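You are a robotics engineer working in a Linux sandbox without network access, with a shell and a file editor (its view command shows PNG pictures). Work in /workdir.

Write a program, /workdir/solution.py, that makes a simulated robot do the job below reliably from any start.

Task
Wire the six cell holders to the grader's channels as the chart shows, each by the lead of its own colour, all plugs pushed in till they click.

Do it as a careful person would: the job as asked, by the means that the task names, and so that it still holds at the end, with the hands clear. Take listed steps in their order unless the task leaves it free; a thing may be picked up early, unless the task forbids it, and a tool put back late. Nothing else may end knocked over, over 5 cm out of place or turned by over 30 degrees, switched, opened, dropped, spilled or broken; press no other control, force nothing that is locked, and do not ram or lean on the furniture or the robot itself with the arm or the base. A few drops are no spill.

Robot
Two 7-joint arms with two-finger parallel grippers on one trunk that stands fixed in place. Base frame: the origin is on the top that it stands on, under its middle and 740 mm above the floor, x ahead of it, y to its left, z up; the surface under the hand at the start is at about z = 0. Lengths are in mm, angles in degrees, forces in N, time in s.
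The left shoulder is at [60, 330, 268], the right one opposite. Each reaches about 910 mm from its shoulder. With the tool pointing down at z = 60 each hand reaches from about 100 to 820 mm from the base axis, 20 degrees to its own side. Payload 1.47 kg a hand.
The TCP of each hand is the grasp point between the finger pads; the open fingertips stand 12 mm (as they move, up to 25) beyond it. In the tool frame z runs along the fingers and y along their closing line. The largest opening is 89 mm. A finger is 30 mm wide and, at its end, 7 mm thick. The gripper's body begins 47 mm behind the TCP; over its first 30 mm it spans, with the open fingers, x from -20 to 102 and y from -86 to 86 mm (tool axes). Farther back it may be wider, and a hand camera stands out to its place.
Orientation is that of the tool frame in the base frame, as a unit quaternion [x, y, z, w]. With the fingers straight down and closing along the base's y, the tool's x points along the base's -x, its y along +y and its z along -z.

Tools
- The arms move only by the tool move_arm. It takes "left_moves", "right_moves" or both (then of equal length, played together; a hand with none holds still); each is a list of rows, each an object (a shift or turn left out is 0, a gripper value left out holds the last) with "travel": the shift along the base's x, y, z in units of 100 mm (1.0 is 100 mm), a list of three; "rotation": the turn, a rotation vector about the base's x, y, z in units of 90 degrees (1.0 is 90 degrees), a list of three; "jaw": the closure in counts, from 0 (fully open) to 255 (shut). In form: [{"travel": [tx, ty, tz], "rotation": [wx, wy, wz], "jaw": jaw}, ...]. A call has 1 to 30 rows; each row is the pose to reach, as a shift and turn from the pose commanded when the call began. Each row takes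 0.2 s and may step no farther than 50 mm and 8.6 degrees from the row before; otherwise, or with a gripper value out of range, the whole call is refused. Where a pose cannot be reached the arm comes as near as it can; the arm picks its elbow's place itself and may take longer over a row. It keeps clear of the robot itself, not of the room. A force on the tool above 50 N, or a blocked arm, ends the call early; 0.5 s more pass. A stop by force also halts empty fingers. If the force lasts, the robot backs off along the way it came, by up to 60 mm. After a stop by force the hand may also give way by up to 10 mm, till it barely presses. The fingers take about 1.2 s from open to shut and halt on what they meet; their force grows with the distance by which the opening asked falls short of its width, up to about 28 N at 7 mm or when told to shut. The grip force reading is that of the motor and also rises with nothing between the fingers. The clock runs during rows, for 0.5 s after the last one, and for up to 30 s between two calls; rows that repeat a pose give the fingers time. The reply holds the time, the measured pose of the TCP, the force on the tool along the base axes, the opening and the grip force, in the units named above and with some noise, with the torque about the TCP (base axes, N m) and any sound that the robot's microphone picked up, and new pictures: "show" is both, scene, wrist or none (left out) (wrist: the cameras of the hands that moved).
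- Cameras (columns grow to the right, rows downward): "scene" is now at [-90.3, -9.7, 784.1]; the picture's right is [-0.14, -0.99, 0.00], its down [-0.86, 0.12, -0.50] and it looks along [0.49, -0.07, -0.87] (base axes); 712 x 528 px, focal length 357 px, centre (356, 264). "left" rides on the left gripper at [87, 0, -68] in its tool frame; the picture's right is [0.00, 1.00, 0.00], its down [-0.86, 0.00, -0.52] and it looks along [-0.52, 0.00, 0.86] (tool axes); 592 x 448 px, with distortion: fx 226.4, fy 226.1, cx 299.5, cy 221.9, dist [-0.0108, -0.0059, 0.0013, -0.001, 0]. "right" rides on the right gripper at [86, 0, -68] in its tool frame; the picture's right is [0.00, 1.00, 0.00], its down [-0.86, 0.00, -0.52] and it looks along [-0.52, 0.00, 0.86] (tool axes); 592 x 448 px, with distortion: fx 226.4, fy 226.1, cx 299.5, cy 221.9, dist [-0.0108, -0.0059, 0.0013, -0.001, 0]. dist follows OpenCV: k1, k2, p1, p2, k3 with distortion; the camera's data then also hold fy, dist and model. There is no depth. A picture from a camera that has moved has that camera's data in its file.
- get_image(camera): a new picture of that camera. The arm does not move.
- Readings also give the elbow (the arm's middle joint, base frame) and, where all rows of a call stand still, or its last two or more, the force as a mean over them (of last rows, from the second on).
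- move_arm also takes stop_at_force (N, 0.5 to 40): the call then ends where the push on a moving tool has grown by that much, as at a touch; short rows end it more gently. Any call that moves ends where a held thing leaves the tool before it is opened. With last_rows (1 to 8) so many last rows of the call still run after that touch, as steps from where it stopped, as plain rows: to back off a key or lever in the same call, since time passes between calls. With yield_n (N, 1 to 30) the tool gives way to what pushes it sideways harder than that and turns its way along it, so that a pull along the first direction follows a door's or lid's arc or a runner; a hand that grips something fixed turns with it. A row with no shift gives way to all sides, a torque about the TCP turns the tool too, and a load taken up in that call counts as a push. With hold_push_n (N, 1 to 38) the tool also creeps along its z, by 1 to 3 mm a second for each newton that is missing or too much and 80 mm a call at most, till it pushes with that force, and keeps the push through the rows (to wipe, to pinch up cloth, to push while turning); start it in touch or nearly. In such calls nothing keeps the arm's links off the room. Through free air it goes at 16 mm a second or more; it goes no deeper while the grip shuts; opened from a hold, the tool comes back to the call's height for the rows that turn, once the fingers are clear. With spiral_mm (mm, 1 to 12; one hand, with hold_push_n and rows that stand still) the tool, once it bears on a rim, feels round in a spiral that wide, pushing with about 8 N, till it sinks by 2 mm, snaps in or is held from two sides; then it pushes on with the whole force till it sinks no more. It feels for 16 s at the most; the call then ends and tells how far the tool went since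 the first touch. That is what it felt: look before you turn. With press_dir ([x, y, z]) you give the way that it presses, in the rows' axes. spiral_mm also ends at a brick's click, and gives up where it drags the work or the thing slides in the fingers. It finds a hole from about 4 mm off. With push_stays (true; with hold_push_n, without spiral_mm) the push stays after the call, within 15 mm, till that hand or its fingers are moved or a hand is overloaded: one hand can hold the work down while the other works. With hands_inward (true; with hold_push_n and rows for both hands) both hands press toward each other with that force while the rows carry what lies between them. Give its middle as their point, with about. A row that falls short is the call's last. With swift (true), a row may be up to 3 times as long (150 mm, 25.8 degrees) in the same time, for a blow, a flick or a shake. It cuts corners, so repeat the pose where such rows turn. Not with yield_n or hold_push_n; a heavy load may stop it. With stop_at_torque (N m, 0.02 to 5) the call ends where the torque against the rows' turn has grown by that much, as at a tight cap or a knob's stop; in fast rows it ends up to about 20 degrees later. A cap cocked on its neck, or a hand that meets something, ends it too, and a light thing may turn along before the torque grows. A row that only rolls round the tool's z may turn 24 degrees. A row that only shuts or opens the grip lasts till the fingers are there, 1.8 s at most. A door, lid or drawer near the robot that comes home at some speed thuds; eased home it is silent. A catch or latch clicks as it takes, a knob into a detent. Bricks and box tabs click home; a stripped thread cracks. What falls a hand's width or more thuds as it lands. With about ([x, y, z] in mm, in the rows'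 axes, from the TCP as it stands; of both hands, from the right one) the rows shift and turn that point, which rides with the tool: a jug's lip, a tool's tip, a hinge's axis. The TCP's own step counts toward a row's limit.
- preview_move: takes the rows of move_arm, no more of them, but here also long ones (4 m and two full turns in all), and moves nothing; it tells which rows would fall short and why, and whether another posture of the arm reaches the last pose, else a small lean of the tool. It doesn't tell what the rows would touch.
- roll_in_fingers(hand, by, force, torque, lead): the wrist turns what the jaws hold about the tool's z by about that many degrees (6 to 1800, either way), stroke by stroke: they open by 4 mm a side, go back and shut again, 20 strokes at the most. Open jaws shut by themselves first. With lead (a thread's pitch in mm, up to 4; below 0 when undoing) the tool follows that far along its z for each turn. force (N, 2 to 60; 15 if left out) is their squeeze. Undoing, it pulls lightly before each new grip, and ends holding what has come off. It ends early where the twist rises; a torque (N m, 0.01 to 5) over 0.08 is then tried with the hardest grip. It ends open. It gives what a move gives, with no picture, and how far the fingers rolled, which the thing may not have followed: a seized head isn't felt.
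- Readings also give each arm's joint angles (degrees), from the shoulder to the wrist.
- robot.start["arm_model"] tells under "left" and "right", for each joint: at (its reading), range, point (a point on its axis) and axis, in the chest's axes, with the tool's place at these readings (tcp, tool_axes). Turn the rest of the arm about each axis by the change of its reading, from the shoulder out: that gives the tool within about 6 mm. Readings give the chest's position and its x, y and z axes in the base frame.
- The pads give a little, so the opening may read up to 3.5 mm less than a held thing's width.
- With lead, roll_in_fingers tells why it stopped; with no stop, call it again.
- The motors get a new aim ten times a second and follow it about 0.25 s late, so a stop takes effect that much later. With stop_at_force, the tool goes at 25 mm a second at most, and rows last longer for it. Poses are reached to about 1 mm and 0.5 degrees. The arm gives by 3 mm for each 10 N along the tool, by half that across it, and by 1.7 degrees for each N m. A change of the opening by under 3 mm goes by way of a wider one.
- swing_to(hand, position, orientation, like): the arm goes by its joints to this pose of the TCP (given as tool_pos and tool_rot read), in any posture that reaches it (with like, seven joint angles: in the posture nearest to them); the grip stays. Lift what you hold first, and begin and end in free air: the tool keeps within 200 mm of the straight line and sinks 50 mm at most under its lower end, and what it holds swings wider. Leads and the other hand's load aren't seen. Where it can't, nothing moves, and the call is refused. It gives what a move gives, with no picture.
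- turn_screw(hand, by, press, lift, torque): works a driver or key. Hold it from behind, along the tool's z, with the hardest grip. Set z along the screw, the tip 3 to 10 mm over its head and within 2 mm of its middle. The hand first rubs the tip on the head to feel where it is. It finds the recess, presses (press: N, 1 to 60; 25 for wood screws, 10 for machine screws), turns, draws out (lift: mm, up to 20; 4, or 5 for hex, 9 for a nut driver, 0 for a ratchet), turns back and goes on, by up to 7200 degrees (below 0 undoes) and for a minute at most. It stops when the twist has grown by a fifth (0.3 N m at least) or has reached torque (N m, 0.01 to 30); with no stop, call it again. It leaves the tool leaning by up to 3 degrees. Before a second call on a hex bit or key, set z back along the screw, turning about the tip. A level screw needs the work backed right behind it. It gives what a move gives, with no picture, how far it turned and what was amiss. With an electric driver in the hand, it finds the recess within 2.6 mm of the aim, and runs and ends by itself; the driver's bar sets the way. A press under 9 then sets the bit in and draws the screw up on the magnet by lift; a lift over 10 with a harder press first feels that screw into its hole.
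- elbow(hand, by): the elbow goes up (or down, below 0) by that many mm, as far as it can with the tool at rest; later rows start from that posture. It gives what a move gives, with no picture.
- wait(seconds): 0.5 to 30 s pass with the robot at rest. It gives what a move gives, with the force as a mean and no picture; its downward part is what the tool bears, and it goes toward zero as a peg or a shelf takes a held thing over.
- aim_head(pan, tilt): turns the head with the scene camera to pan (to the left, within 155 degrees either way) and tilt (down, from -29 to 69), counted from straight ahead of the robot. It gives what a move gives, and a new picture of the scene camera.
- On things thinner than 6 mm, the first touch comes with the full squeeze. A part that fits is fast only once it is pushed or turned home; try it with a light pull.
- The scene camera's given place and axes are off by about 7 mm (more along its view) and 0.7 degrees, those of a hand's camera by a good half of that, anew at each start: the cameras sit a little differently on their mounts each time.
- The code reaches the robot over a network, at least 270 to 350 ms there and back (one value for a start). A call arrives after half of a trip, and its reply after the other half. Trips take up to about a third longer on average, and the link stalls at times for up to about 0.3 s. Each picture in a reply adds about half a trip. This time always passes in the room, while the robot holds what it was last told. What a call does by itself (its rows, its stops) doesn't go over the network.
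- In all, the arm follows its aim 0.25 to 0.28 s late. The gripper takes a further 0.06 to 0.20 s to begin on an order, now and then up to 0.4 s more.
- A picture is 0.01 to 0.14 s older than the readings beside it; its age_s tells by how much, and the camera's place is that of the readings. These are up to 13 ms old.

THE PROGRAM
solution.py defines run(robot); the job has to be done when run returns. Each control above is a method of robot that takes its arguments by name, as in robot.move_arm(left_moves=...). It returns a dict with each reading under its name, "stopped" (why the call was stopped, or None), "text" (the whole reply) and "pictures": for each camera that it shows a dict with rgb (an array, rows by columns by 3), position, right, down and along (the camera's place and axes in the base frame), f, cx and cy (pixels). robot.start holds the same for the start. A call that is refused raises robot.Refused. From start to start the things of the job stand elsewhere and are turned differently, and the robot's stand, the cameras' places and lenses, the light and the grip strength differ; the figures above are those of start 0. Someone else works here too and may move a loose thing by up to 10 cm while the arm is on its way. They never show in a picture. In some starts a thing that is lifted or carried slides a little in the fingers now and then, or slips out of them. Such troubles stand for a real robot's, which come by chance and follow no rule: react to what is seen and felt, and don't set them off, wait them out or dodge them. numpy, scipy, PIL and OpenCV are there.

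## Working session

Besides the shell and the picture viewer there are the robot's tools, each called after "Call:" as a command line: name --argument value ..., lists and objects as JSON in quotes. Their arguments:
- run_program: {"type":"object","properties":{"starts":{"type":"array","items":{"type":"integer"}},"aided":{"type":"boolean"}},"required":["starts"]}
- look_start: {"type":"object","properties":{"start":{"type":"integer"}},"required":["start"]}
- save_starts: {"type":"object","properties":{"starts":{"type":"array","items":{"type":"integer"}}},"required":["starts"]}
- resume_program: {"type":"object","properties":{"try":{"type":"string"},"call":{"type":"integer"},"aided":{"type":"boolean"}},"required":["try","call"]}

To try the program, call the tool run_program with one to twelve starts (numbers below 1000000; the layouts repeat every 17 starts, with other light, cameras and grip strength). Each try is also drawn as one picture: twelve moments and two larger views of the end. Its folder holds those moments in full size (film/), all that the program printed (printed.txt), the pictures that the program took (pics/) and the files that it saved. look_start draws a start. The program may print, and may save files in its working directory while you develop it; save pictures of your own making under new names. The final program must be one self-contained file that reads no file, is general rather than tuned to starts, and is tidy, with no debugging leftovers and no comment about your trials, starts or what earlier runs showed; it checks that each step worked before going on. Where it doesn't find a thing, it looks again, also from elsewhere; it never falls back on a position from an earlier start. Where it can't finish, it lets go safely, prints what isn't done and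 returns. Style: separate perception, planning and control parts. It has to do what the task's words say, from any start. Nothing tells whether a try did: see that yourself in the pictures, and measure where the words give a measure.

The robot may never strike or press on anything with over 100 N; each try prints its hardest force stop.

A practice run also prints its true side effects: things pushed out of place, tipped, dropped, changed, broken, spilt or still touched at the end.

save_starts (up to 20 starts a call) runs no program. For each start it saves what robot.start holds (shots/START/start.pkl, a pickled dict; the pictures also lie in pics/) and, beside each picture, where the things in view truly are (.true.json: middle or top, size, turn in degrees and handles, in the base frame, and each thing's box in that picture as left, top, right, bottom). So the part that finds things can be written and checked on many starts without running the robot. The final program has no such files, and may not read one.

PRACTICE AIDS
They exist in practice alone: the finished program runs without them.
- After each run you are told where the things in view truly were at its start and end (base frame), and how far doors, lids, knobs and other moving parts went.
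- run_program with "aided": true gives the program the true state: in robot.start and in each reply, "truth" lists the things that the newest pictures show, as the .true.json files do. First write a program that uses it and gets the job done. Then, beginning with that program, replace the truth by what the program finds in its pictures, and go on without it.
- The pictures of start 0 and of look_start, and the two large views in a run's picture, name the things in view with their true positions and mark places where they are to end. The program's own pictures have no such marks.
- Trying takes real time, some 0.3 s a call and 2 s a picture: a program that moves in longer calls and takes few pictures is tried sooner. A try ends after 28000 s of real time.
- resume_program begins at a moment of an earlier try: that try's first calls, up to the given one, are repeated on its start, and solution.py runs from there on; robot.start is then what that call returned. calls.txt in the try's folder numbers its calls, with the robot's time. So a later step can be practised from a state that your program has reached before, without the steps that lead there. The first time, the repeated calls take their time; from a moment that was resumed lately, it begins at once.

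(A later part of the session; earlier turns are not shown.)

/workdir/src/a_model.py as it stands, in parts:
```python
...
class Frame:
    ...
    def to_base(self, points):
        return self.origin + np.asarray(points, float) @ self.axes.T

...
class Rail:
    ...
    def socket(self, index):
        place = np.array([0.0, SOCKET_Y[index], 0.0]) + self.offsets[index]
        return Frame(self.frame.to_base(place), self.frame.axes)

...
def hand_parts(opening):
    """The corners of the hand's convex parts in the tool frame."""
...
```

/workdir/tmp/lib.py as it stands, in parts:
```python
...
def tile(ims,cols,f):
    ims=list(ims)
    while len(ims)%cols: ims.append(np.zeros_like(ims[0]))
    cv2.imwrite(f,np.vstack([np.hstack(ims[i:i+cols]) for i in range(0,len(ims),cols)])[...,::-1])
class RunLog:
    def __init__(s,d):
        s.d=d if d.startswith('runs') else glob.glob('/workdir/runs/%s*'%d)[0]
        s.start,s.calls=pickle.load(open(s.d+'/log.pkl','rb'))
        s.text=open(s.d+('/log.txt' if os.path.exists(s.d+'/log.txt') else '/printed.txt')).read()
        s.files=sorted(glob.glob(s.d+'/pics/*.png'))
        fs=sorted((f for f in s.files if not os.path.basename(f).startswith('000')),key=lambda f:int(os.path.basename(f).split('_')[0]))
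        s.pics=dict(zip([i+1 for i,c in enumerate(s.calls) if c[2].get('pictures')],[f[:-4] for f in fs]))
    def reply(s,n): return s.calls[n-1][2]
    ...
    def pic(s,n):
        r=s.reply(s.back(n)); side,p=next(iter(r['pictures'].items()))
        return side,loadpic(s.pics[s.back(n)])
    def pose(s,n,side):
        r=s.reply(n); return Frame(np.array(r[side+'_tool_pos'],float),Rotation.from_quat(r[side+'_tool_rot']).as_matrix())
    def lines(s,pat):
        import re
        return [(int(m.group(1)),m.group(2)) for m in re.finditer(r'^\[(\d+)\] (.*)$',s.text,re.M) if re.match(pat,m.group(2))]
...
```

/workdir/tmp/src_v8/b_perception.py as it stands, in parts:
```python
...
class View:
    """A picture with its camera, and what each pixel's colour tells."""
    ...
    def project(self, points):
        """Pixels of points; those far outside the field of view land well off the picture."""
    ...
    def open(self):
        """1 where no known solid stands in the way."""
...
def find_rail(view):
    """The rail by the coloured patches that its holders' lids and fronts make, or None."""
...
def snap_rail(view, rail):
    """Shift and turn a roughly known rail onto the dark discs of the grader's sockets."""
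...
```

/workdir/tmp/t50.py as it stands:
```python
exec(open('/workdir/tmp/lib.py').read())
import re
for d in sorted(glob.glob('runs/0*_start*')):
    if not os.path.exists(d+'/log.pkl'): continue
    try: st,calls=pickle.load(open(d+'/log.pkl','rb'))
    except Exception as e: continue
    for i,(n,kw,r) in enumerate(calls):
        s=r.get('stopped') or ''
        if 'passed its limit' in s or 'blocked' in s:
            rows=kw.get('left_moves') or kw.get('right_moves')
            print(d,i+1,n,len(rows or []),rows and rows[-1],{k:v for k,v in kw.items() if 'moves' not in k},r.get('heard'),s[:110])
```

Call:
run_program --starts '[51,52,55,58,63,65,67,72,75,57,60,66]' --aided true

```text
start 51: the program ran to its end; ended at 1330 s after 390 calls; force stops 0; side effects: none; picture: runs/025_start51/film.png
truly, at the start (base frame, mm): red lead middle [374.0, 93.0, 3.0]; red plug middle [319.0, -47.0, 7.0], turned 90.0 degrees; red plug middle [358.0, -56.0, 7.0], turned 74.0 degrees; white lead middle [294.0, -369.0, 3.0]; white plug middle [302.0, -219.0, 7.0], turned 101.0 degrees; white plug middle [342.0, -227.0, 7.0], turned 47.0 degrees; blue lead middle [249.0, 168.0, 3.0]; blue plug middle [171.0, 39.0, 7.0], turned 90.0 degrees; blue plug middle [208.0, 24.0, 7.0], turned 94.0 degrees; yellow lead middle [387.0, -288.0, 3.0]; yellow plug middle [376.0, -139.0, 7.0], turned 86.0 degrees; yellow plug middle [416.0, -141.0, 7.0], turned 41.0 degrees; green lead middle [235.0, 170.0, 4.0]; green plug middle [273.0, 28.0, 7.0], turned -65.0 degrees; green plug middle [311.0, 40.0, 7.0], turned 54.0 degrees; purple lead middle [261.0, -199.0, 3.0]
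truly, at the end (base frame, mm): red lead middle [323.0, 137.0, 17.0]; red plug middle [431.0, 263.0, 36.0], turned -123.0 degrees; red plug middle [431.0, 10.0, 36.0], turned 44.0 degrees; white lead middle [347.0, 48.0, 20.0]; white plug middle [430.0, 53.0, 36.0], turned 63.0 degrees; white plug middle [430.0, 193.0, 36.0], turned -71.0 degrees; blue lead middle [352.0, 77.0, 22.0]; blue plug middle [430.0, 125.0, 37.0], turned 35.0 degrees; blue plug middle [431.0, -77.0, 36.0], turned -89.0 degrees; yellow lead middle [293.0, -122.0, 13.0]; yellow plug middle [430.0, -34.0, 36.0], turned 74.0 degrees; yellow plug middle [430.0, -234.0, 36.0], turned 82.0 degrees; green lead middle [348.0, -144.0, 23.0]; green plug middle [430.0, -120.0, 36.0], turned 170.0 degrees; green plug middle [430.0, -303.0, 36.0], turned -95.0 degrees; purple lead middle [311.0, -257.0, 32.0]
All six leads are plugged in as the chart shows.
real 2809 cpu 171 calls 390 clock 1329.4

start 52: the program ran to its end; ended at 1049 s after 325 calls; force stops 1, the hardest at 50 N; side effects: none; picture: runs/025_start52/film.png
truly, at the start (base frame, mm): red lead middle [355.0, 51.0, 3.0]; red plug middle [332.0, -97.0, 7.0], turned 103.0 degrees; red plug middle [372.0, -97.0, 7.0], turned -133.0 degrees; white lead middle [281.0, -336.0, 3.0]; white plug middle [287.0, -185.0, 7.0], turned 0.0 degrees; white plug middle [324.0, -195.0, 7.0], turned -21.0 degrees; blue lead middle [260.0, 49.0, 3.0]; blue plug middle [180.0, -77.0, 7.0], turned -179.0 degrees; blue plug middle [215.0, -96.0, 7.0], turned 51.0 degrees; yellow lead middle [349.0, -365.0, 3.0]; yellow plug middle [364.0, -216.0, 7.0], turned 76.0 degrees; yellow plug middle [402.0, -225.0, 7.0], turned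 31.0 degrees; green lead middle [269.0, 141.0, 4.0]; green plug middle [300.0, 4.0, 7.0], turned -71.0 degrees; green plug middle [345.0, 5.0, 7.0], turned -58.0 degrees; purple lead middle [240.0, -419.0, 3.0]
truly, at the end (base frame, mm): red lead middle [346.0, 90.0, 18.0]; red plug middle [430.0, -40.0, 36.0], turned -20.0 degrees; red plug middle [431.0, 213.0, 36.0], turned -7.0 degrees; white lead middle [292.0, 45.0, 24.0]; white plug middle [431.0, 144.0, 36.0], turned -91.0 degrees; white plug middle [430.0, 2.0, 36.0], turned 170.0 degrees; blue lead middle [351.0, 21.0, 21.0]; blue plug middle [429.0, 75.0, 37.0], turned 90.0 degrees; blue plug middle [430.0, -127.0, 37.0], turned -163.0 degrees; yellow lead middle [296.0, -195.0, 14.0]; yellow plug middle [430.0, -84.0, 36.0], turned 180.0 degrees; yellow plug middle [430.0, -285.0, 37.0], turned 125.0 degrees; green lead middle [302.0, -262.0, 13.0]; green plug middle [431.0, -170.0, 36.0], turned 154.0 degrees; green plug middle [430.0, -354.0, 36.0], turned -76.0 degrees; purple lead middle [309.0, -316.0, 17.0]
All six leads are plugged in as the chart shows.
real 2275 cpu 125 calls 325 clock 1049.1

start 55: the program ran to its end; ended at 1463 s after 474 calls; force stops 0; side effects: none; picture: runs/025_start55/film.png
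truly, at the start (base frame, mm): red lead middle [323.0, -13.0, 3.0]; red plug middle [260.0, -149.0, 7.0], turned 66.0 degrees; red plug middle [299.0, -155.0, 7.0], turned 89.0 degrees; white lead middle [267.0, -410.0, 8.0]; white plug middle [245.0, -254.0, 7.0], turned -6.0 degrees; white plug middle [288.0, -270.0, 7.0], turned -79.0 degrees; blue lead middle [174.0, 17.0, 3.0]; blue plug middle [121.0, -123.0, 7.0], turned 72.0 degrees; blue plug middle [160.0, -133.0, 7.0], turned 162.0 degrees; yellow lead middle [311.0, -402.0, 12.0]; yellow plug middle [328.0, -256.0, 7.0], turned 173.0 degrees; yellow plug middle [368.0, -263.0, 7.0], turned 167.0 degrees; green lead middle [181.0, 64.0, 5.0]; green plug middle [259.0, -60.0, 7.0], turned -51.0 degrees; green plug middle [293.0, -39.0, 7.0], turned 130.0 degrees; purple lead middle [251.0, -331.0, 5.0]
truly, at the end (base frame, mm): red lead middle [304.0, 49.0, 28.0]; red plug middle [381.0, -91.0, 36.0], turned 75.0 degrees; red plug middle [381.0, 163.0, 37.0], turned 41.0 degrees; white lead middle [304.0, 52.0, 24.0]; white plug middle [381.0, 94.0, 36.0], turned 68.0 degrees; white plug middle [381.0, -47.0, 36.0], turned -71.0 degrees; blue lead middle [329.0, -17.0, 35.0]; blue plug middle [381.0, 25.0, 36.0], turned 65.0 degrees; blue plug middle [381.0, -176.0, 36.0], turned 100.0 degrees; yellow lead middle [345.0, -269.0, 20.0]; yellow plug middle [381.0, -134.0, 36.0], turned -90.0 degrees; yellow plug middle [381.0, -335.0, 36.0], turned -90.0 degrees; green lead middle [257.0, -309.0, 12.0]; green plug middle [381.0, -220.0, 36.0], turned 115.0 degrees; green plug middle [381.0, -404.0, 36.0], turned -106.0 degrees; purple lead middle [264.0, -333.0, 24.0]
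All six leads are plugged in as the chart shows.
real 2943 cpu 169 calls 474 clock 1462.7

start 58: the program ran to its end; ended at 55 s after 19 calls; force stops 0; side effects: none; picture: runs/025_start58/film.png
truly, at the start (base frame, mm): red lead middle [279.0, 9.0, 3.0]; red plug middle [246.0, -134.0, 7.0], turned 79.0 degrees; red plug middle [286.0, -139.0, 7.0], turned 52.0 degrees; white lead middle [309.0, -394.0, 4.0]; white plug middle [239.0, -261.0, 7.0], turned 21.0 degrees; white plug middle [274.0, -250.0, 7.0], turned 2.0 degrees; blue lead middle [127.0, 30.0, 3.0]; blue plug middle [162.0, -116.0, 7.0], turned 112.0 degrees; blue plug middle [200.0, -102.0, 7.0], turned 79.0 degrees; yellow lead middle [329.0, -357.0, 4.0]; yellow plug middle [317.0, -215.0, 7.0], turned -72.0 degrees; yellow plug middle [358.0, -205.0, 7.0], turned 111.0 degrees; green lead middle [299.0, 109.0, 3.0]; green plug middle [299.0, -41.0, 7.0], turned 117.0 degrees; green plug middle [338.0, -36.0, 7.0], turned 68.0 degrees; purple lead middle [192.0, -354.0, 3.0]
truly, at the end (base frame, mm): red lead middle [279.0, 9.0, 3.0]; red plug middle [246.0, -134.0, 7.0], turned 79.0 degrees; red plug middle [286.0, -139.0, 7.0], turned 52.0 degrees; white lead middle [309.0, -394.0, 4.0]; white plug middle [239.0, -261.0, 7.0], turned 21.0 degrees; white plug middle [274.0, -250.0, 7.0], turned 2.0 degrees; blue lead middle [127.0, 30.0, 3.0]; blue plug middle [162.0, -116.0, 7.0], turned 112.0 degrees; blue plug middle [200.0, -102.0, 7.0], turned 79.0 degrees; yellow lead middle [329.0, -357.0, 4.0]; yellow plug middle [317.0, -215.0, 7.0], turned -72.0 degrees; yellow plug middle [358.0, -205.0, 7.0], turned 111.0 degrees; green lead middle [299.0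, 109.0, 3.0]; green plug middle [299.0, -41.0, 7.0], turned 117.0 degrees; green plug middle [338.0, -36.0, 7.0], turned 68.0 degrees; purple lead middle [192.0, -354.0, 3.0]
Not done: the red plug of its holder, the white plug of its holder, the blue plug of its holder, the white plug of channel 1, the red plug of channel 2, the yellow plug of channel 3, the blue plug of channel 4, the green plug of channel 5, the purple plug of channel 6, the yellow plug of its holder, the green plug of its holder, the purple plug of its holder (the sockets could not be made out).
real 101 cpu 7 calls 19 clock 55.0

start 63: the program ran to its end; ended at 925 s after 311 calls; force stops 0; side effects: none; picture: runs/025_start63/film.png
truly, at the start (base frame, mm): red lead middle [308.0, 82.0, 3.0]; red plug middle [309.0, -68.0, 7.0], turned 119.0 degrees; red plug middle [348.0, -62.0, 7.0], turned 31.0 degrees; white lead middle [307.0, -331.0, 3.0]; white plug middle [281.0, -184.0, 7.0], turned 9.0 degrees; white plug middle [320.0, -182.0, 7.0], turned 9.0 degrees; blue lead middle [126.0, 142.0, 3.0]; blue plug middle [166.0, -2.0, 7.0], turned 115.0 degrees; blue plug middle [203.0, 14.0, 7.0], turned 81.0 degrees; yellow lead middle [350.0, -295.0, 3.0]; yellow plug middle [360.0, -148.0, 7.0], turned 159.0 degrees; yellow plug middle [398.0, -153.0, 7.0], turned 103.0 degrees; green lead middle [317.0, 167.0, 3.0]; green plug middle [284.0, 21.0, 7.0], turned -95.0 degrees; green plug middle [324.0, 17.0, 7.0], turned -97.0 degrees; purple lead middle [182.0, -248.0, 3.0]
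truly, at the end (base frame, mm): red lead middle [351.0, 79.0, 23.0]; red plug middle [431.0, 262.0, 36.0], turned 93.0 degrees; red plug middle [430.0, 9.0, 36.0], turned 59.0 degrees; white lead middle [354.0, 30.0, 24.0]; white plug middle [430.0, 193.0, 36.0], turned -65.0 degrees; white plug middle [430.0, 52.0, 36.0], turned -26.0 degrees; blue lead middle [327.0, 46.0, 24.0]; blue plug middle [431.0, 125.0, 37.0], turned 14.0 degrees; blue plug middle [430.0, -76.0, 37.0], turned 24.0 degrees; yellow lead middle [338.0, -107.0, 27.0]; yellow plug middle [430.0, -34.0, 37.0], turned 90.0 degrees; yellow plug middle [430.0, -235.0, 37.0], turned -163.0 degrees; green lead middle [367.0, -116.0, 29.0]; green plug middle [430.0, -303.0, 36.0], turned -101.0 degrees; green plug middle [430.0, -119.0, 37.0], turned 30.0 degrees; purple lead middle [322.0, -282.0, 14.0]
All six leads are plugged in as the chart shows.
real 2056 cpu 103 calls 311 clock 924.8

start 65: the program ran to its end; ended at 1344 s after 422 calls; force stops 0; side effects: none; picture: runs/025_start65/film.png
truly, at the start (base frame, mm): red lead middle [346.0, 171.0, 3.0]; red plug middle [315.0, 31.0, 7.0], turned 80.0 degrees; red plug middle [354.0, 19.0, 7.0], turned 72.0 degrees; white lead middle [296.0, -237.0, 3.0]; white plug middle [220.0, -108.0, 7.0], turned 136.0 degrees; white plug middle [257.0, -92.0, 7.0], turned 78.0 degrees; blue lead middle [89.0, 45.0, 3.0]; blue plug middle [137.0, -97.0, 7.0], turned 118.0 degrees; blue plug middle [173.0, -80.0, 7.0], turned 84.0 degrees; yellow lead middle [345.0, -337.0, 4.0]; yellow plug middle [311.0, -197.0, 7.0], turned -65.0 degrees; yellow plug middle [349.0, -185.0, 7.0], turned 81.0 degrees; green lead middle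 [360.0, 50.0, 3.0]; green plug middle [329.0, -96.0, 7.0], turned 99.0 degrees; green plug middle [369.0, -99.0, 7.0], turned 56.0 degrees; purple lead middle [193.0, -342.0, 3.0]
truly, at the end (base frame, mm): red lead middle [268.0, 42.0, 16.0]; red plug middle [380.0, -41.0, 36.0], turned 74.0 degrees; red plug middle [381.0, 213.0, 36.0], turned -94.0 degrees; white lead middle [264.0, 10.0, 18.0]; white plug middle [380.0, 144.0, 36.0], turned -112.0 degrees; white plug middle [380.0, 2.0, 36.0], turned 170.0 degrees; blue lead middle [241.0, -38.0, 18.0]; blue plug middle [381.0, -126.0, 36.0], turned -83.0 degrees; blue plug middle [381.0, 75.0, 36.0], turned 90.0 degrees; yellow lead middle [243.0, -169.0, 16.0]; yellow plug middle [381.0, -84.0, 36.0], turned 112.0 degrees; yellow plug middle [380.0, -285.0, 36.0], turned 15.0 degrees; green lead middle [276.0, -202.0, 19.0]; green plug middle [380.0, -169.0, 36.0], turned -167.0 degrees; green plug middle [380.0, -354.0, 37.0], turned -91.0 degrees; purple lead middle [270.0, -338.0, 29.0]
All six leads are plugged in as the chart shows.
real 2738 cpu 176 calls 422 clock 1343.7

start 67: the program ran to its end; ended at 1240 s after 421 calls; force stops 0; side effects: none; picture: runs/025_start67/film.png
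truly, at the start (base frame, mm): red lead middle [368.0, 226.0, 4.0]; red plug middle [377.0, 74.0, 7.0], turned -83.0 degrees; red plug middle [416.0, 88.0, 7.0], turned -62.0 degrees; white lead middle [309.0, -236.0, 3.0]; white plug middle [281.0, -89.0, 7.0], turned 115.0 degrees; white plug middle [321.0, -87.0, 7.0], turned 61.0 degrees; blue lead middle [280.0, 87.0, 3.0]; blue plug middle [197.0, -38.0, 7.0], turned 58.0 degrees; blue plug middle [233.0, -55.0, 7.0], turned -153.0 degrees; yellow lead middle [385.0, -248.0, 3.0]; yellow plug middle [371.0, -99.0, 7.0], turned 87.0 degrees; yellow plug middle [411.0, -100.0, 7.0], turned 43.0 degrees; green lead middle [352.0, 151.0, 4.0]; green plug middle [297.0, 13.0, 7.0], turned -26.0 degrees; green plug middle [333.0, 2.0, 7.0], turned 18.0 degrees; purple lead middle [225.0, -311.0, 3.0]
truly, at the end (base frame, mm): red lead middle [299.0, 149.0, 17.0]; red plug middle [430.0, 10.0, 36.0], turned 22.0 degrees; red plug middle [431.0, 263.0, 36.0], turned -166.0 degrees; white lead middle [295.0, 120.0, 17.0]; white plug middle [431.0, 53.0, 36.0], turned -163.0 degrees; white plug middle [430.0, 194.0, 36.0], turned -148.0 degrees; blue lead middle [335.0, 44.0, 30.0]; blue plug middle [430.0, -77.0, 36.0], turned 34.0 degrees; blue plug middle [430.0, 125.0, 37.0], turned -147.0 degrees; yellow lead middle [318.0, -153.0, 16.0]; yellow plug middle [430.0, -34.0, 36.0], turned 137.0 degrees; yellow plug middle [430.0, -235.0, 37.0], turned 123.0 degrees; green lead middle [320.0, -218.0, 23.0]; green plug middle [430.0, -119.0, 37.0], turned 29.0 degrees; green plug middle [431.0, -304.0, 36.0], turned -90.0 degrees; purple lead middle [343.0, -296.0, 15.0]
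All six leads are plugged in as the chart shows.
real 2476 cpu 149 calls 421 clock 1239.9

start 72: the program ran to its end; ended at 3489 s after 1080 calls; force stops 0; side effects: none; picture: runs/025_start72/film.png
truly, at the start (base frame, mm): red lead middle [323.0, -13.0, 3.0]; red plug middle [260.0, -149.0, 7.0], turned 66.0 degrees; red plug middle [299.0, -155.0, 7.0], turned 89.0 degrees; white lead middle [267.0, -410.0, 8.0]; white plug middle [245.0, -254.0, 7.0], turned -6.0 degrees; white plug middle [288.0, -270.0, 7.0], turned -79.0 degrees; blue lead middle [174.0, 17.0, 3.0]; blue plug middle [121.0, -123.0, 7.0], turned 72.0 degrees; blue plug middle [160.0, -133.0, 7.0], turned 162.0 degrees; yellow lead middle [311.0, -402.0, 12.0]; yellow plug middle [328.0, -256.0, 7.0], turned 173.0 degrees; yellow plug middle [368.0, -263.0, 7.0], turned 167.0 degrees; green lead middle [181.0, 64.0, 5.0]; green plug middle [259.0, -60.0, 7.0], turned -51.0 degrees; green plug middle [293.0, -39.0, 7.0], turned 130.0 degrees; purple lead middle [251.0, -331.0, 5.0]
truly, at the end (base frame, mm): red lead middle [251.0, 52.0, 17.0]; red plug middle [380.0, -90.0, 36.0], turned 132.0 degrees; red plug middle [380.0, 163.0, 36.0], turned -174.0 degrees; white lead middle [299.0, 60.0, 23.0]; white plug middle [380.0, -48.0, 37.0], turned -175.0 degrees; white plug middle [380.0, 94.0, 37.0], turned -132.0 degrees; blue lead middle [120.0, 3.0, 3.0]; blue plug middle [232.0, -86.0, 7.0], turned -156.0 degrees; blue plug middle [145.0, -148.0, 7.0], turned 109.0 degrees; yellow lead middle [278.0, -216.0, 24.0]; yellow plug middle [379.0, -334.0, 36.0], turned -46.0 degrees; yellow plug middle [381.0, -134.0, 36.0], turned -36.0 degrees;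 green lead middle [258.0, -308.0, 11.0]; green plug middle [381.0, -220.0, 36.0], turned -162.0 degrees; green plug middle [381.0, -404.0, 36.0], turned -156.0 degrees; purple lead middle [302.0, -285.0, 28.0]
Not done: the blue plug of its holder, the blue plug of channel 4 (too many attempts were needed).
real 7801 cpu 355 calls 1080 clock 3489.1

start 75: the program ran to its end; ended at 1441 s after 412 calls; force stops 0; side effects: none; picture: runs/025_start75/film.png
truly, at the start (base frame, mm): red lead middle [279.0, 9.0, 3.0]; red plug middle [246.0, -134.0, 7.0], turned 79.0 degrees; red plug middle [286.0, -139.0, 7.0], turned 52.0 degrees; white lead middle [309.0, -394.0, 4.0]; white plug middle [239.0, -261.0, 7.0], turned 21.0 degrees; white plug middle [274.0, -250.0, 7.0], turned 2.0 degrees; blue lead middle [127.0, 30.0, 3.0]; blue plug middle [162.0, -116.0, 7.0], turned 112.0 degrees; blue plug middle [200.0, -102.0, 7.0], turned 79.0 degrees; yellow lead middle [329.0, -357.0, 4.0]; yellow plug middle [317.0, -215.0, 7.0], turned -72.0 degrees; yellow plug middle [358.0, -205.0, 7.0], turned 111.0 degrees; green lead middle [299.0, 109.0, 3.0]; green plug middle [299.0, -41.0, 7.0], turned 117.0 degrees; green plug middle [338.0, -36.0, 7.0], turned 68.0 degrees; purple lead middle [192.0, -354.0, 3.0]
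truly, at the end (base frame, mm): red lead middle [253.0, 19.0, 19.0]; red plug middle [381.0, 163.0, 36.0], turned -160.0 degrees; red plug middle [380.0, -90.0, 37.0], turned 141.0 degrees; white lead middle [247.0, -2.0, 34.0]; white plug middle [380.0, 94.0, 37.0], turned -90.0 degrees; white plug middle [380.0, -48.0, 37.0], turned 172.0 degrees; blue lead middle [242.0, -79.0, 15.0]; blue plug middle [381.0, -177.0, 36.0], turned -63.0 degrees; blue plug middle [381.0, 25.0, 36.0], turned -82.0 degrees; yellow lead middle [290.0, -264.0, 22.0]; yellow plug middle [381.0, -134.0, 36.0], turned 175.0 degrees; yellow plug middle [381.0, -335.0, 36.0], turned -90.0 degrees; green lead middle [296.0, -265.0, 21.0]; green plug middle [380.0, -220.0, 36.0], turned -15.0 degrees; green plug middle [381.0, -404.0, 36.0], turned -90.0 degrees; purple lead middle [259.0, -371.0, 15.0]
All six leads are plugged in as the chart shows.
real 2946 cpu 171 calls 412 clock 1441.0

start 57: the program ran to its end; ended at 882 s after 290 calls; force stops 0; side effects: none; picture: runs/025_start57/film.png
truly, at the start (base frame, mm): red lead middle [370.0, 75.0, 4.0]; red plug middle [310.0, -61.0, 7.0], turned 31.0 degrees; red plug middle [349.0, -56.0, 7.0], turned 87.0 degrees; white lead middle [294.0, -299.0, 4.0]; white plug middle [280.0, -150.0, 7.0], turned 55.0 degrees; white plug middle [320.0, -151.0, 7.0], turned -117.0 degrees; blue lead middle [276.0, 152.0, 4.0]; blue plug middle [199.0, 23.0, 7.0], turned -79.0 degrees; blue plug middle [235.0, 9.0, 7.0], turned 72.0 degrees; yellow lead middle [381.0, -281.0, 3.0]; yellow plug middle [362.0, -132.0, 7.0], turned 89.0 degrees; yellow plug middle [402.0, -132.0, 7.0], turned 44.0 degrees; green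 lead middle [255.0, 169.0, 4.0]; green plug middle [307.0, 30.0, 7.0], turned -60.0 degrees; green plug middle [343.0, 47.0, 7.0], turned 173.0 degrees; purple lead middle [259.0, -281.0, 4.0]
truly, at the end (base frame, mm): red lead middle [372.0, 149.0, 22.0]; red plug middle [430.0, 9.0, 37.0], turned 33.0 degrees; red plug middle [431.0, 263.0, 37.0], turned 15.0 degrees; white lead middle [325.0, 112.0, 16.0]; white plug middle [430.0, 54.0, 36.0], turned 91.0 degrees; white plug middle [430.0, 194.0, 36.0], turned -131.0 degrees; blue lead middle [381.0, -15.0, 25.0]; blue plug middle [431.0, 125.0, 37.0], turned 90.0 degrees; blue plug middle [430.0, -76.0, 36.0], turned -83.0 degrees; yellow lead middle [320.0, -169.0, 16.0]; yellow plug middle [430.0, -34.0, 36.0], turned 61.0 degrees; yellow plug middle [430.0, -235.0, 36.0], turned -117.0 degrees; green lead middle [331.0, -143.0, 21.0]; green plug middle [430.0, -304.0, 37.0], turned 11.0 degrees; green plug middle [430.0, -118.0, 36.0], turned 80.0 degrees; purple lead middle [334.0, -269.0, 25.0]
All six leads are plugged in as the chart shows.
real 1937 cpu 101 calls 290 clock 881.5

start 60: the program ran to its end; ended at 1290 s after 411 calls; force stops 0; side effects: none; picture: runs/025_start60/film.png
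truly, at the start (base frame, mm): red lead middle [390.0, 146.0, 3.0]; red plug middle [363.0, 4.0, 7.0], turned 90.0 degrees; red plug middle [402.0, -5.0, 7.0], turned 85.0 degrees; white lead middle [340.0, -179.0, 3.0]; white plug middle [245.0, -64.0, 7.0], turned 149.0 degrees; white plug middle [279.0, -43.0, 7.0], turned 77.0 degrees; blue lead middle [271.0, 146.0, 3.0]; blue plug middle [173.0, 32.0, 7.0], turned 122.0 degrees; blue plug middle [207.0, 10.0, 7.0], turned 133.0 degrees; yellow lead middle [401.0, -236.0, 4.0]; yellow plug middle [372.0, -98.0, 7.0], turned 109.0 degrees; yellow plug middle [410.0, -84.0, 7.0], turned 84.0 degrees; green lead middle [295.0, 240.0, 4.0]; green plug middle [287.0, 89.0, 7.0], turned -85.0 degrees; green plug middle [329.0, 95.0, 7.0], turned 122.0 degrees; purple lead middle [266.0, -349.0, 3.0]
truly, at the end (base frame, mm): red lead middle [359.0, 173.0, 24.0]; red plug middle [431.0, 263.0, 36.0], turned -19.0 degrees; red plug middle [430.0, 9.0, 37.0], turned -35.0 degrees; white lead middle [301.0, 118.0, 19.0]; white plug middle [430.0, 194.0, 37.0], turned -172.0 degrees; white plug middle [430.0, 52.0, 37.0], turned 90.0 degrees; blue lead middle [347.0, 46.0, 28.0]; blue plug middle [430.0, -77.0, 37.0], turned 5.0 degrees; blue plug middle [430.0, 125.0, 37.0], turned 26.0 degrees; yellow lead middle [339.0, -136.0, 24.0]; yellow plug middle [430.0, -34.0, 36.0], turned 95.0 degrees; yellow plug middle [431.0, -235.0, 36.0], turned 90.0 degrees; green lead middle [298.0, -187.0, 18.0]; green plug middle [430.0, -304.0, 36.0], turned -120.0 degrees; green plug middle [430.0, -120.0, 36.0], turned -110.0 degrees; purple lead middle [346.0, -303.0, 17.0]
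All six leads are plugged in as the chart shows.
real 2710 cpu 157 calls 411 clock 1289.4

start 66: the program ran to its end; ended at 1199 s after 398 calls; force stops 0; side effects: none; picture: runs/025_start66/film.png
truly, at the start (base frame, mm): red lead middle [387.0, 97.0, 3.0]; red plug middle [362.0, -50.0, 7.0], turned 170.0 degrees; red plug middle [402.0, -52.0, 7.0], turned 134.0 degrees; white lead middle [282.0, -186.0, 3.0]; white plug middle [248.0, -38.0, 7.0], turned 102.0 degrees; white plug middle [288.0, -44.0, 7.0], turned 72.0 degrees; blue lead middle [186.0, 226.0, 3.0]; blue plug middle [183.0, 76.0, 7.0], turned 98.0 degrees; blue plug middle [222.0, 81.0, 7.0], turned 64.0 degrees; yellow lead middle [397.0, -344.0, 3.0]; yellow plug middle [371.0, -206.0, 7.0], turned 138.0 degrees; yellow plug middle [408.0, -192.0, 7.0], turned 84.0 degrees; green lead middle [373.0, 165.0, 3.0]; green plug middle [337.0, 20.0, 7.0], turned 96.0 degrees; green plug middle [377.0, 16.0, 7.0], turned 53.0 degrees; purple lead middle [235.0, -301.0, 3.0]
truly, at the end (base frame, mm): red lead middle [361.0, 143.0, 29.0]; red plug middle [430.0, 9.0, 36.0], turned 86.0 degrees; red plug middle [430.0, 262.0, 37.0], turned 82.0 degrees; white lead middle [352.0, 131.0, 33.0]; white plug middle [430.0, 53.0, 36.0], turned 83.0 degrees; white plug middle [430.0, 195.0, 35.0], turned -56.0 degrees; blue lead middle [292.0, 23.0, 17.0]; blue plug middle [431.0, -76.0, 36.0], turned 88.0 degrees; blue plug middle [430.0, 125.0, 37.0], turned 33.0 degrees; yellow lead middle [328.0, -178.0, 16.0]; yellow plug middle [431.0, -34.0, 37.0], turned -131.0 degrees; yellow plug middle [431.0, -235.0, 36.0], turned 99.0 degrees; green lead middle [317.0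, -185.0, 13.0]; green plug middle [430.0, -120.0, 36.0], turned 140.0 degrees; green plug middle [430.0, -304.0, 37.0], turned 0.0 degrees; purple lead middle [345.0, -297.0, 18.0]
All six leads are plugged in as the chart shows.
real 2595 cpu 156 calls 398 clock 1199.2
```

```bash
cd /workdir; cat runs/025_start58/log.txt | cut -c1-400; grep -h calibrated runs/02[345]_*/log.txt | sed 's/.*} {/{/' | tr '\n' ' '; python tmp/show.py 025_start58 tmp/a.png 4 0.75 $(python - <<'E'
exec(open('/workdir/tmp/lib.py').read())
L=RunLog('025_start58'); print(' '.join(map(str,sorted(L.pics)[1:])))
E
) ; cat tmp/show.py
```

```text
[3] scene (array([ 379., -128.,   36.]), 0.0, ['red', 'white', 'blue', 'yellow', 'green', 'purple']) ['white', 'red', 'yellow', 'blue', 'green', 'purple']
[17] calibrated [ 396.2 -111.2   36.4] -0.01 {'left': array([  1.9,   5.3, -15.7,  -0.1,   0.3,  -0.4]), 'right': array([-1. , -2. ,  0. ,  0.2,  0.2, -0.7])} {'left': 8, 'right': 22} 0.11
[19] END [] failed 0
{'left': 39, 'right': 43} 0.33 {'left': 43, 'right': 42} 0.27 {'left': 42, 'right': 42} 0.5 {'left': 39, 'right': 42} 0.37 {'left': 43, 'right': 40} 0.28 {'left': 39, 'right': 42} 0.34 {'left': 39, 'right': 44} 0.31 {'left': 43, 'right': 40} 0.25 {'left': 41, 'right': 40} 0.33 {'left': 30, 'right': 42} 0.38 {'left': 38, 'right': 41} 0.24 {'left': 40, 'right': 40} 0.23 {'left': 38, 'right': 41} 0.37 {'left': 37, 'right': 43} 0.5 {'left': 39, 'right': 46} 0.37 {'left': 44, 'right': 41} 0.42 {'left': 39, 'right': 40} 0.28 {'left': 43, 'right': 39} 0.35 {'left': 43, 'right': 40} 0.31 {'left': 39, 'right': 41} 0.29 {'left': 42, 'right': 43} 0.25 {'left': 42, 'right': 43} 0.33 {'left': 42, 'right': 40} 0.39 {'left': 42, 'right': 40} 0.33 {'left': 43, 'right': 37} 0.37 {'left': 42, 'right': 38} 0.35 {'left':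 40, 'right': 41} 0.28 {'left': 39, 'right': 40} 0.32 {'left': 8, 'right': 22} 0.11 {'left': 37, 'right': 40} 0.33 {'left': 42, 'right': 43} 0.34 {'left': 39, 'right': 41} 0.37 {'left': 39, 'right': 42} 0.24 {'left': 42, 'right': 41} 0.35 {'left': 42, 'right': 37} 0.37 {'left': 40, 'right': 38} 0.32 # show.py RUN out cols scale call...   (call numbers, or a log pattern with :from:to)
exec(open('/workdir/tmp/lib.py').read())
L=RunLog(sys.argv[1]); out,cols,sc=sys.argv[2],int(sys.argv[3]),float(sys.argv[4]); ns=[]
crop=os.environ.get('CROP')
for a in sys.argv[5:]:
    if a.isdigit(): ns.append(int(a))
    else:
        p,i,j=(a.split(':')+['0','999'])[:3]; ns+=[n for n,_ in L.lines(p)][int(i):int(j)]
ims=[]
for n in ns:
    side,p=L.pic(n); im=p['rgb'] if side=='scene' else p['rgb'][::-1,::-1]
    im=cv2.resize(im,(592,448))
    if crop: x0,y0,x1,y1=map(int,crop.split(',')); im=im[y0:y1,x0:x1]
    im=cv2.resize(im,None,fx=sc,fy=sc,interpolation=cv2.INTER_CUBIC if sc>1 else cv2.INTER_AREA)
    cv2.putText(im,'%d %s'%(n,side),(4,16),0,0.55,(0,255,255),2); ims.append(im)
tile(ims,cols,out)
```

```bash
cd /workdir; python tmp/rounds.py 025_start72 -a | cut -c1-250; python tmp/t50.py 025 2>&1 | tail -20 | cut -c1-250
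```

```text
== 025_start72
  21 P whi(288,-270,96) r>3 @24 g13.4 (-0.25,1.0) OK
  43 P whi(241,-254,72) l>1 @47 dip-10 g13.3 (-1.5,6.0) OK swing
  66 P gre(292,-40,-51) r>7 @70 b0.72/0.63 h16 !!cables lie about the plug
  71 P gre(258,-61,-51) r>7 @74 g13.2 haul [244.4 -15.1 551.6] (-2.0,-4.0) OK
  99 P gre(232,-40,81) r>10 @102 g13.2 (-1.25,0.0) OK
  121 P pur(190,-188,96) r>8 @124 g12.8 haul [244.4 -15.1 551.8] (-0.75,0.0) OK swing
  152 P pur(217,-97,147) r>11 @155 z10 sw15 slid[0,0,-1] g13.0 * pull2 * pull4 * pull4 * pull4 * !!the lead is caught
  175 P pur(209,-116,117) r>11 @178 dip30 z15 sw17 slid[0,0,-1] g14.5 (-0.25,5.0) NOCLICK [8.5 -0.7 2.9] (0.25,-18.0) sits badly lay aside [279.2 -490.3 29.3] pull3 *
  204 P pur(286,-474,-36) r>11 @208 g13.0 (1.0,10.0) OK swing
  233 P red(241,-147,-105) r>4 @236 g13.2 haul [244.4 -15.1 551.9] (-3.25,-5.0) OK swing
  262 P red(214,64,114) l>0 @266 dip-10 h1 g13.4 (-1.0,4.0) NOCLICK [2.1 0.3 3.1] (-1.0,7.0) OK
  291 D yel(281,-202,83) l>76 @294 h0 g2.9
  313 P yel(289,-106,72) l>5 @316 h4 * down[1,0,-12] !!something is under the fingers
  323 D yel(272,-217,94) l>116 @326 h0 g2.4 swing
  344 P yel(265,-126,135) l>5 @347 sw40 slid[0,1,0] g13.1 haul [264.5 44.9 549.5] (-3.0,2.0) OK
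  371 D yel(349,-170,-177) l>84 @374 h0 g3.3 pull2
  394 P yel(314,-194,63) r>9 @398 dip-10 z12 sw25 h13 !!cables lie about the plug
  399 P yel(313,-194,63) r>9 @402 dip-10 z12 sw25 h13 * down[0,-1,-10] !!something is under the fingers
  410 D yel(257,-230,-25) l>76 @414 h0 g3.1
  432 P yel(282,-172,108) r>9 @436 dip-15 z10 b0.75/0.05 sw24 h4 * down[0,0,-7] !!something is under the fingers
  444 D yel(258,-189,-156) l>172 @448 h0 g3.3 swing
  468 P yel(321,-187,-48) r>9 @473 dip10 h3 INDIRECT g13.2 lay aside [239.5 -130.2 29.2] * pull3 * pull4 !!the lead is caught *
  489 P yel(184,-107,21) r>9 @492 b0.35/0.33 sw60 slid[0,0,0] g0.0 !!the fingers did not close on the plug alone
  503 P yel(266,-139,-108) r>9 @506 dip-15 z10 b0.27/-0.98 !!the plug is no longer there
  507 P yel(381,-134,0) r>5 g13.2 <pop> note unplugged 1.09 ['pop'] haul [224.4 -75. 552. ] (-5.0,-4.0) OK
  531 D yel(260,-184,51) l>76 @535 None !!the cable does not lie free there
  536 D yel(206,-195,-52) l>148 @539 h0 g3.5 * pull4 swing
  559 D yel(205,-215,30) l>116 @562 h0 g3.2
  581 D yel(179,-116,-138) l>188 swing !!the left arm cannot get there swing
  592 D yel(240,-166,-39) l>68 @595 h0 pull0 g3.8 pull2 * pull4 !!the lead is caught
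  612 P yel(285,-180,-24) r>9 @617 dip10 sw20 INDIRECT slid[0,0,-1] g13.0 lay aside [197.4 -175. 29.2] * pull3 * pull4 !!the lead is caught * * shed [256.3 -178.7 102.3] [2.3, 1.4, -1.8] pull4 * shed [255.8 -177.1 103.1] [3.3, 1.6, -2.4] pull5 <pop, 
  643 P yel(283,-234,36) r>9 @646 dip10 sw10 h16 * down[0,2,-3] * slid[2,0,-2] g13.2 (2.5,-8.0) NOCLICK [3.9 -0.1 4. ] (-0.75,-8.0) NOCLICK [3.8 -0.1 2.7] lay aside [241.4 -117.9 29.1] * gap1:-2.75/0.3/0.0 gap2:-2.75/0.21/0.0 gap3:5.75/0.0/0.91 gap6:
  719 P pur(328,-175,48) r>8 @722 * g13.4 (0.75,1.0) OK
  742 P yel(246,-155,93) r>9 @745 dip20 z12 sw28 slid[1,0,-2] g15.5 (-0.75,2.0) OK
  766 P whi(338,-94,33) l>3 @770 b0.79/0.55 roll7 h12 !!cables lie about the plug
  771 P whi(271,-181,69) l>3 @774 dip10 z10 h12 !!cables lie about the plug
  775 D whi(304,-194,89) l>116 @778 h0 g3.2
  801 P whi(265,-54,12) l>3 @805 g13.4 haul [264.5 64.9 552. ] pull3 (0.0,-5.0) OK
  830 P whi(267,-257,-135) r>1 @834 z10 b0.58/0.64 sw40 h4 slid[-1,0,0] g13.2 * pull2 pull3 * pull4 * !!the lead is caught swing
  855 P whi(280,-247,54) r>1 @858 z16 sw25 slid[0,0,0] g13.2 * pull1 * pull3 * pull4 * !!the lead is caught
  877 P whi(381,-48,0) r>3 g12.9 <pop> note unplugged 1.15 [', , , thud', 'pop'] haul [264.4 -75.1 552. ] (-2.0,-6.0) OK
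  901 P whi(263,-206,18) l>1 @905 z10 b0.09/0.41 !!the plug is no longer there
  909 P whi(266,-182,-144) r>1 @913 dip20 z11 b0.28/0.38 !!the plug is no longer there swing
  916 P whi(262,-219,-33) l>1 @920 z10 sw20 h12 down[0,0,-2] slid[0,0,0] g13.7 * pull0 * pull1 * pull0 * pull1 * pull0 * pull1 pull2 !!the plug slipped out
  944 D whi(197,-251,3) l>116 @947 h0 swing g3.1 * pull3 * pull3 * pull4 !!the lead is caught
  974 P whi(295,-173,96) l>1 @977 z11 sw20 slid[0,0,0] g18.4 (-3.0,7.0) NOCLICK [7.7 0. 5.7] <<stopped in row 1 (left hand): the held thing left the tool; the commanded pose is >> pull0 !!the plug slipped out
  1002 P whi(381,-48,0) r>3 g13.1 <pop> note unplugged 1.19 [', , , thud', 'pop'] haul [264.4 -75.1 552. ] (-2.0,0.0) OK
  1027 P whi(258,-70,-138) r>1 @1030 dip-10 g18.4 (0.5,-1.0) OK swing
  1049 D blu(164,-67,-107) r>76 @1052 h0 g0.0 !!the fingers did not close on the cable alone
  1059 D blu(146,6,-100) r>132 @1062 h0 g3.1 END [0, 1, 3, 4, 5, 7, 8, 9, 10, 11] failed 23
runs/015_start1 306 move_arm 16 {'travel': [0.4256837141434076, 0.874655172413793, 0.6845391145455634], 'rotation': [0.03038045405980831, -0.03599378245635588, 1.1207060863202392], 'jaw': 0} {'show': 'none'} None stopped in row 16 (right hand): the a
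runs/016_start7 154 move_arm 15 {'travel': [0.98591361823271, -0.015535714285714448, 0.5255583686364764], 'rotation': [-0.032723843950273945, -0.03312714561100133, -1.0996650374527177], 'jaw': 0} {'show': 'none'} None stopped in row 5 (left hand): th
runs/016_start7 162 move_arm 15 {'travel': [0.9130564753755673, 0.025178571428571387, 0.4784155114936192], 'rotation': [-0.036267310989799226, -0.032674819333248915, -1.0956016927843157], 'jaw': 0} {'show': 'none'} None stopped in row 5 (left hand): 
runs/016_start9 116 move_arm 2 {'travel': [0.0, 0.0, -0.13580491639579875], 'rotation': [0.0, 0.0, 1.4565768668860909e-16]} {'show': 'none', 'stop_at_force': 4} None stopped in row 2 (right hand): the force on the tool passed its limit at 50 N (the r
runs/020_start8 261 move_arm 4 {'travel': [-0.006805260588786837, 0.009011831202871008, -0.16550714560028182], 'rotation': [-0.00014451491041187674, -0.0038183187811213137, -0.0023036397936992076]} {'show': 'none', 'stop_at_force': 5} None stopped in
runs/023_start15 342 move_arm 1 {'jaw': 255} {} pop, thud stopped in row 1 (left hand): the force on the tool passed its limit at 136 N (the readings are from after the
runs/024_start38 542 move_arm 2 {'travel': [-0.038209999999999696, 0.008399999999999963, -0.1592], 'rotation': [-0.0033911796170874543, 0.0069376921235599276, 0.0077508070214463215]} {'show': 'none'} None stopped in row 2 (right hand): the force on t
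runs/025_start52 187 move_arm 7 {'travel': [0.0441933344433221, -0.005774762814701546, -0.1541050800946132], 'rotation': [-7.794665815713222e-05, -0.000161013208621014, -9.523081698666232e-05]} {'show': 'none', 'stop_at_force': 6} None stopped in row
```

```bash
cd /workdir; cat > tmp/t63.py <<'E'
exec(open('/workdir/tmp/lib.py').read())
L=RunLog(sys.argv[1]); n=L.lines('calibrated')[0][0]; shots=[]
for i in range(1,n+1):
    if L.reply(i)['pictures']:
        side,p=L.pic(i)
        if side=='scene': rail=find_rail(View(p)); continue
        shots.append((side,p,[L.pose(i,side).to_base(q) for q in hand_parts(L.reply(i)[side+'_width'])]))
print(rail.frame.origin,rail.frame.heading)
for s in shots:
    r=snap_rail(View(s[1]),rail); print(s[0],r and (r.frame.origin,r.frame.heading))
r=snap_rail(View(shots[0][1]),rail) or rail
ims=[]
for s in shots:
    v=View(s[1]); im=v.rgb.copy()
    for k in range(12):
        cv2.circle(im,tuple((v.project(r.socket(k).origin)*16).astype(int)),48,(255,0,0),1,cv2.LINE_AA,4)
    ims.append(im[::-1,::-1])
tile(ims,3,'tmp/a.png')
E
python tmp/t63.py 025_start58
```

```text
[ 379. -128.   36.] 0.0
left None
left None
left None
left None
left None
left None
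right (array([ 400.5, -154.4,   36. ]), -1.0)
right (array([ 401., -112.,   36.]), 0.0)
right (array([ 402.5, -154.4,   36. ]), -1.0)
right (array([ 399.2, -114.4,   36. ]), -1.0)
right (array([ 401.3, -112.4,   36. ]), -1.0)
right (array([ 403., -154.,   36.]), 0.0)
```

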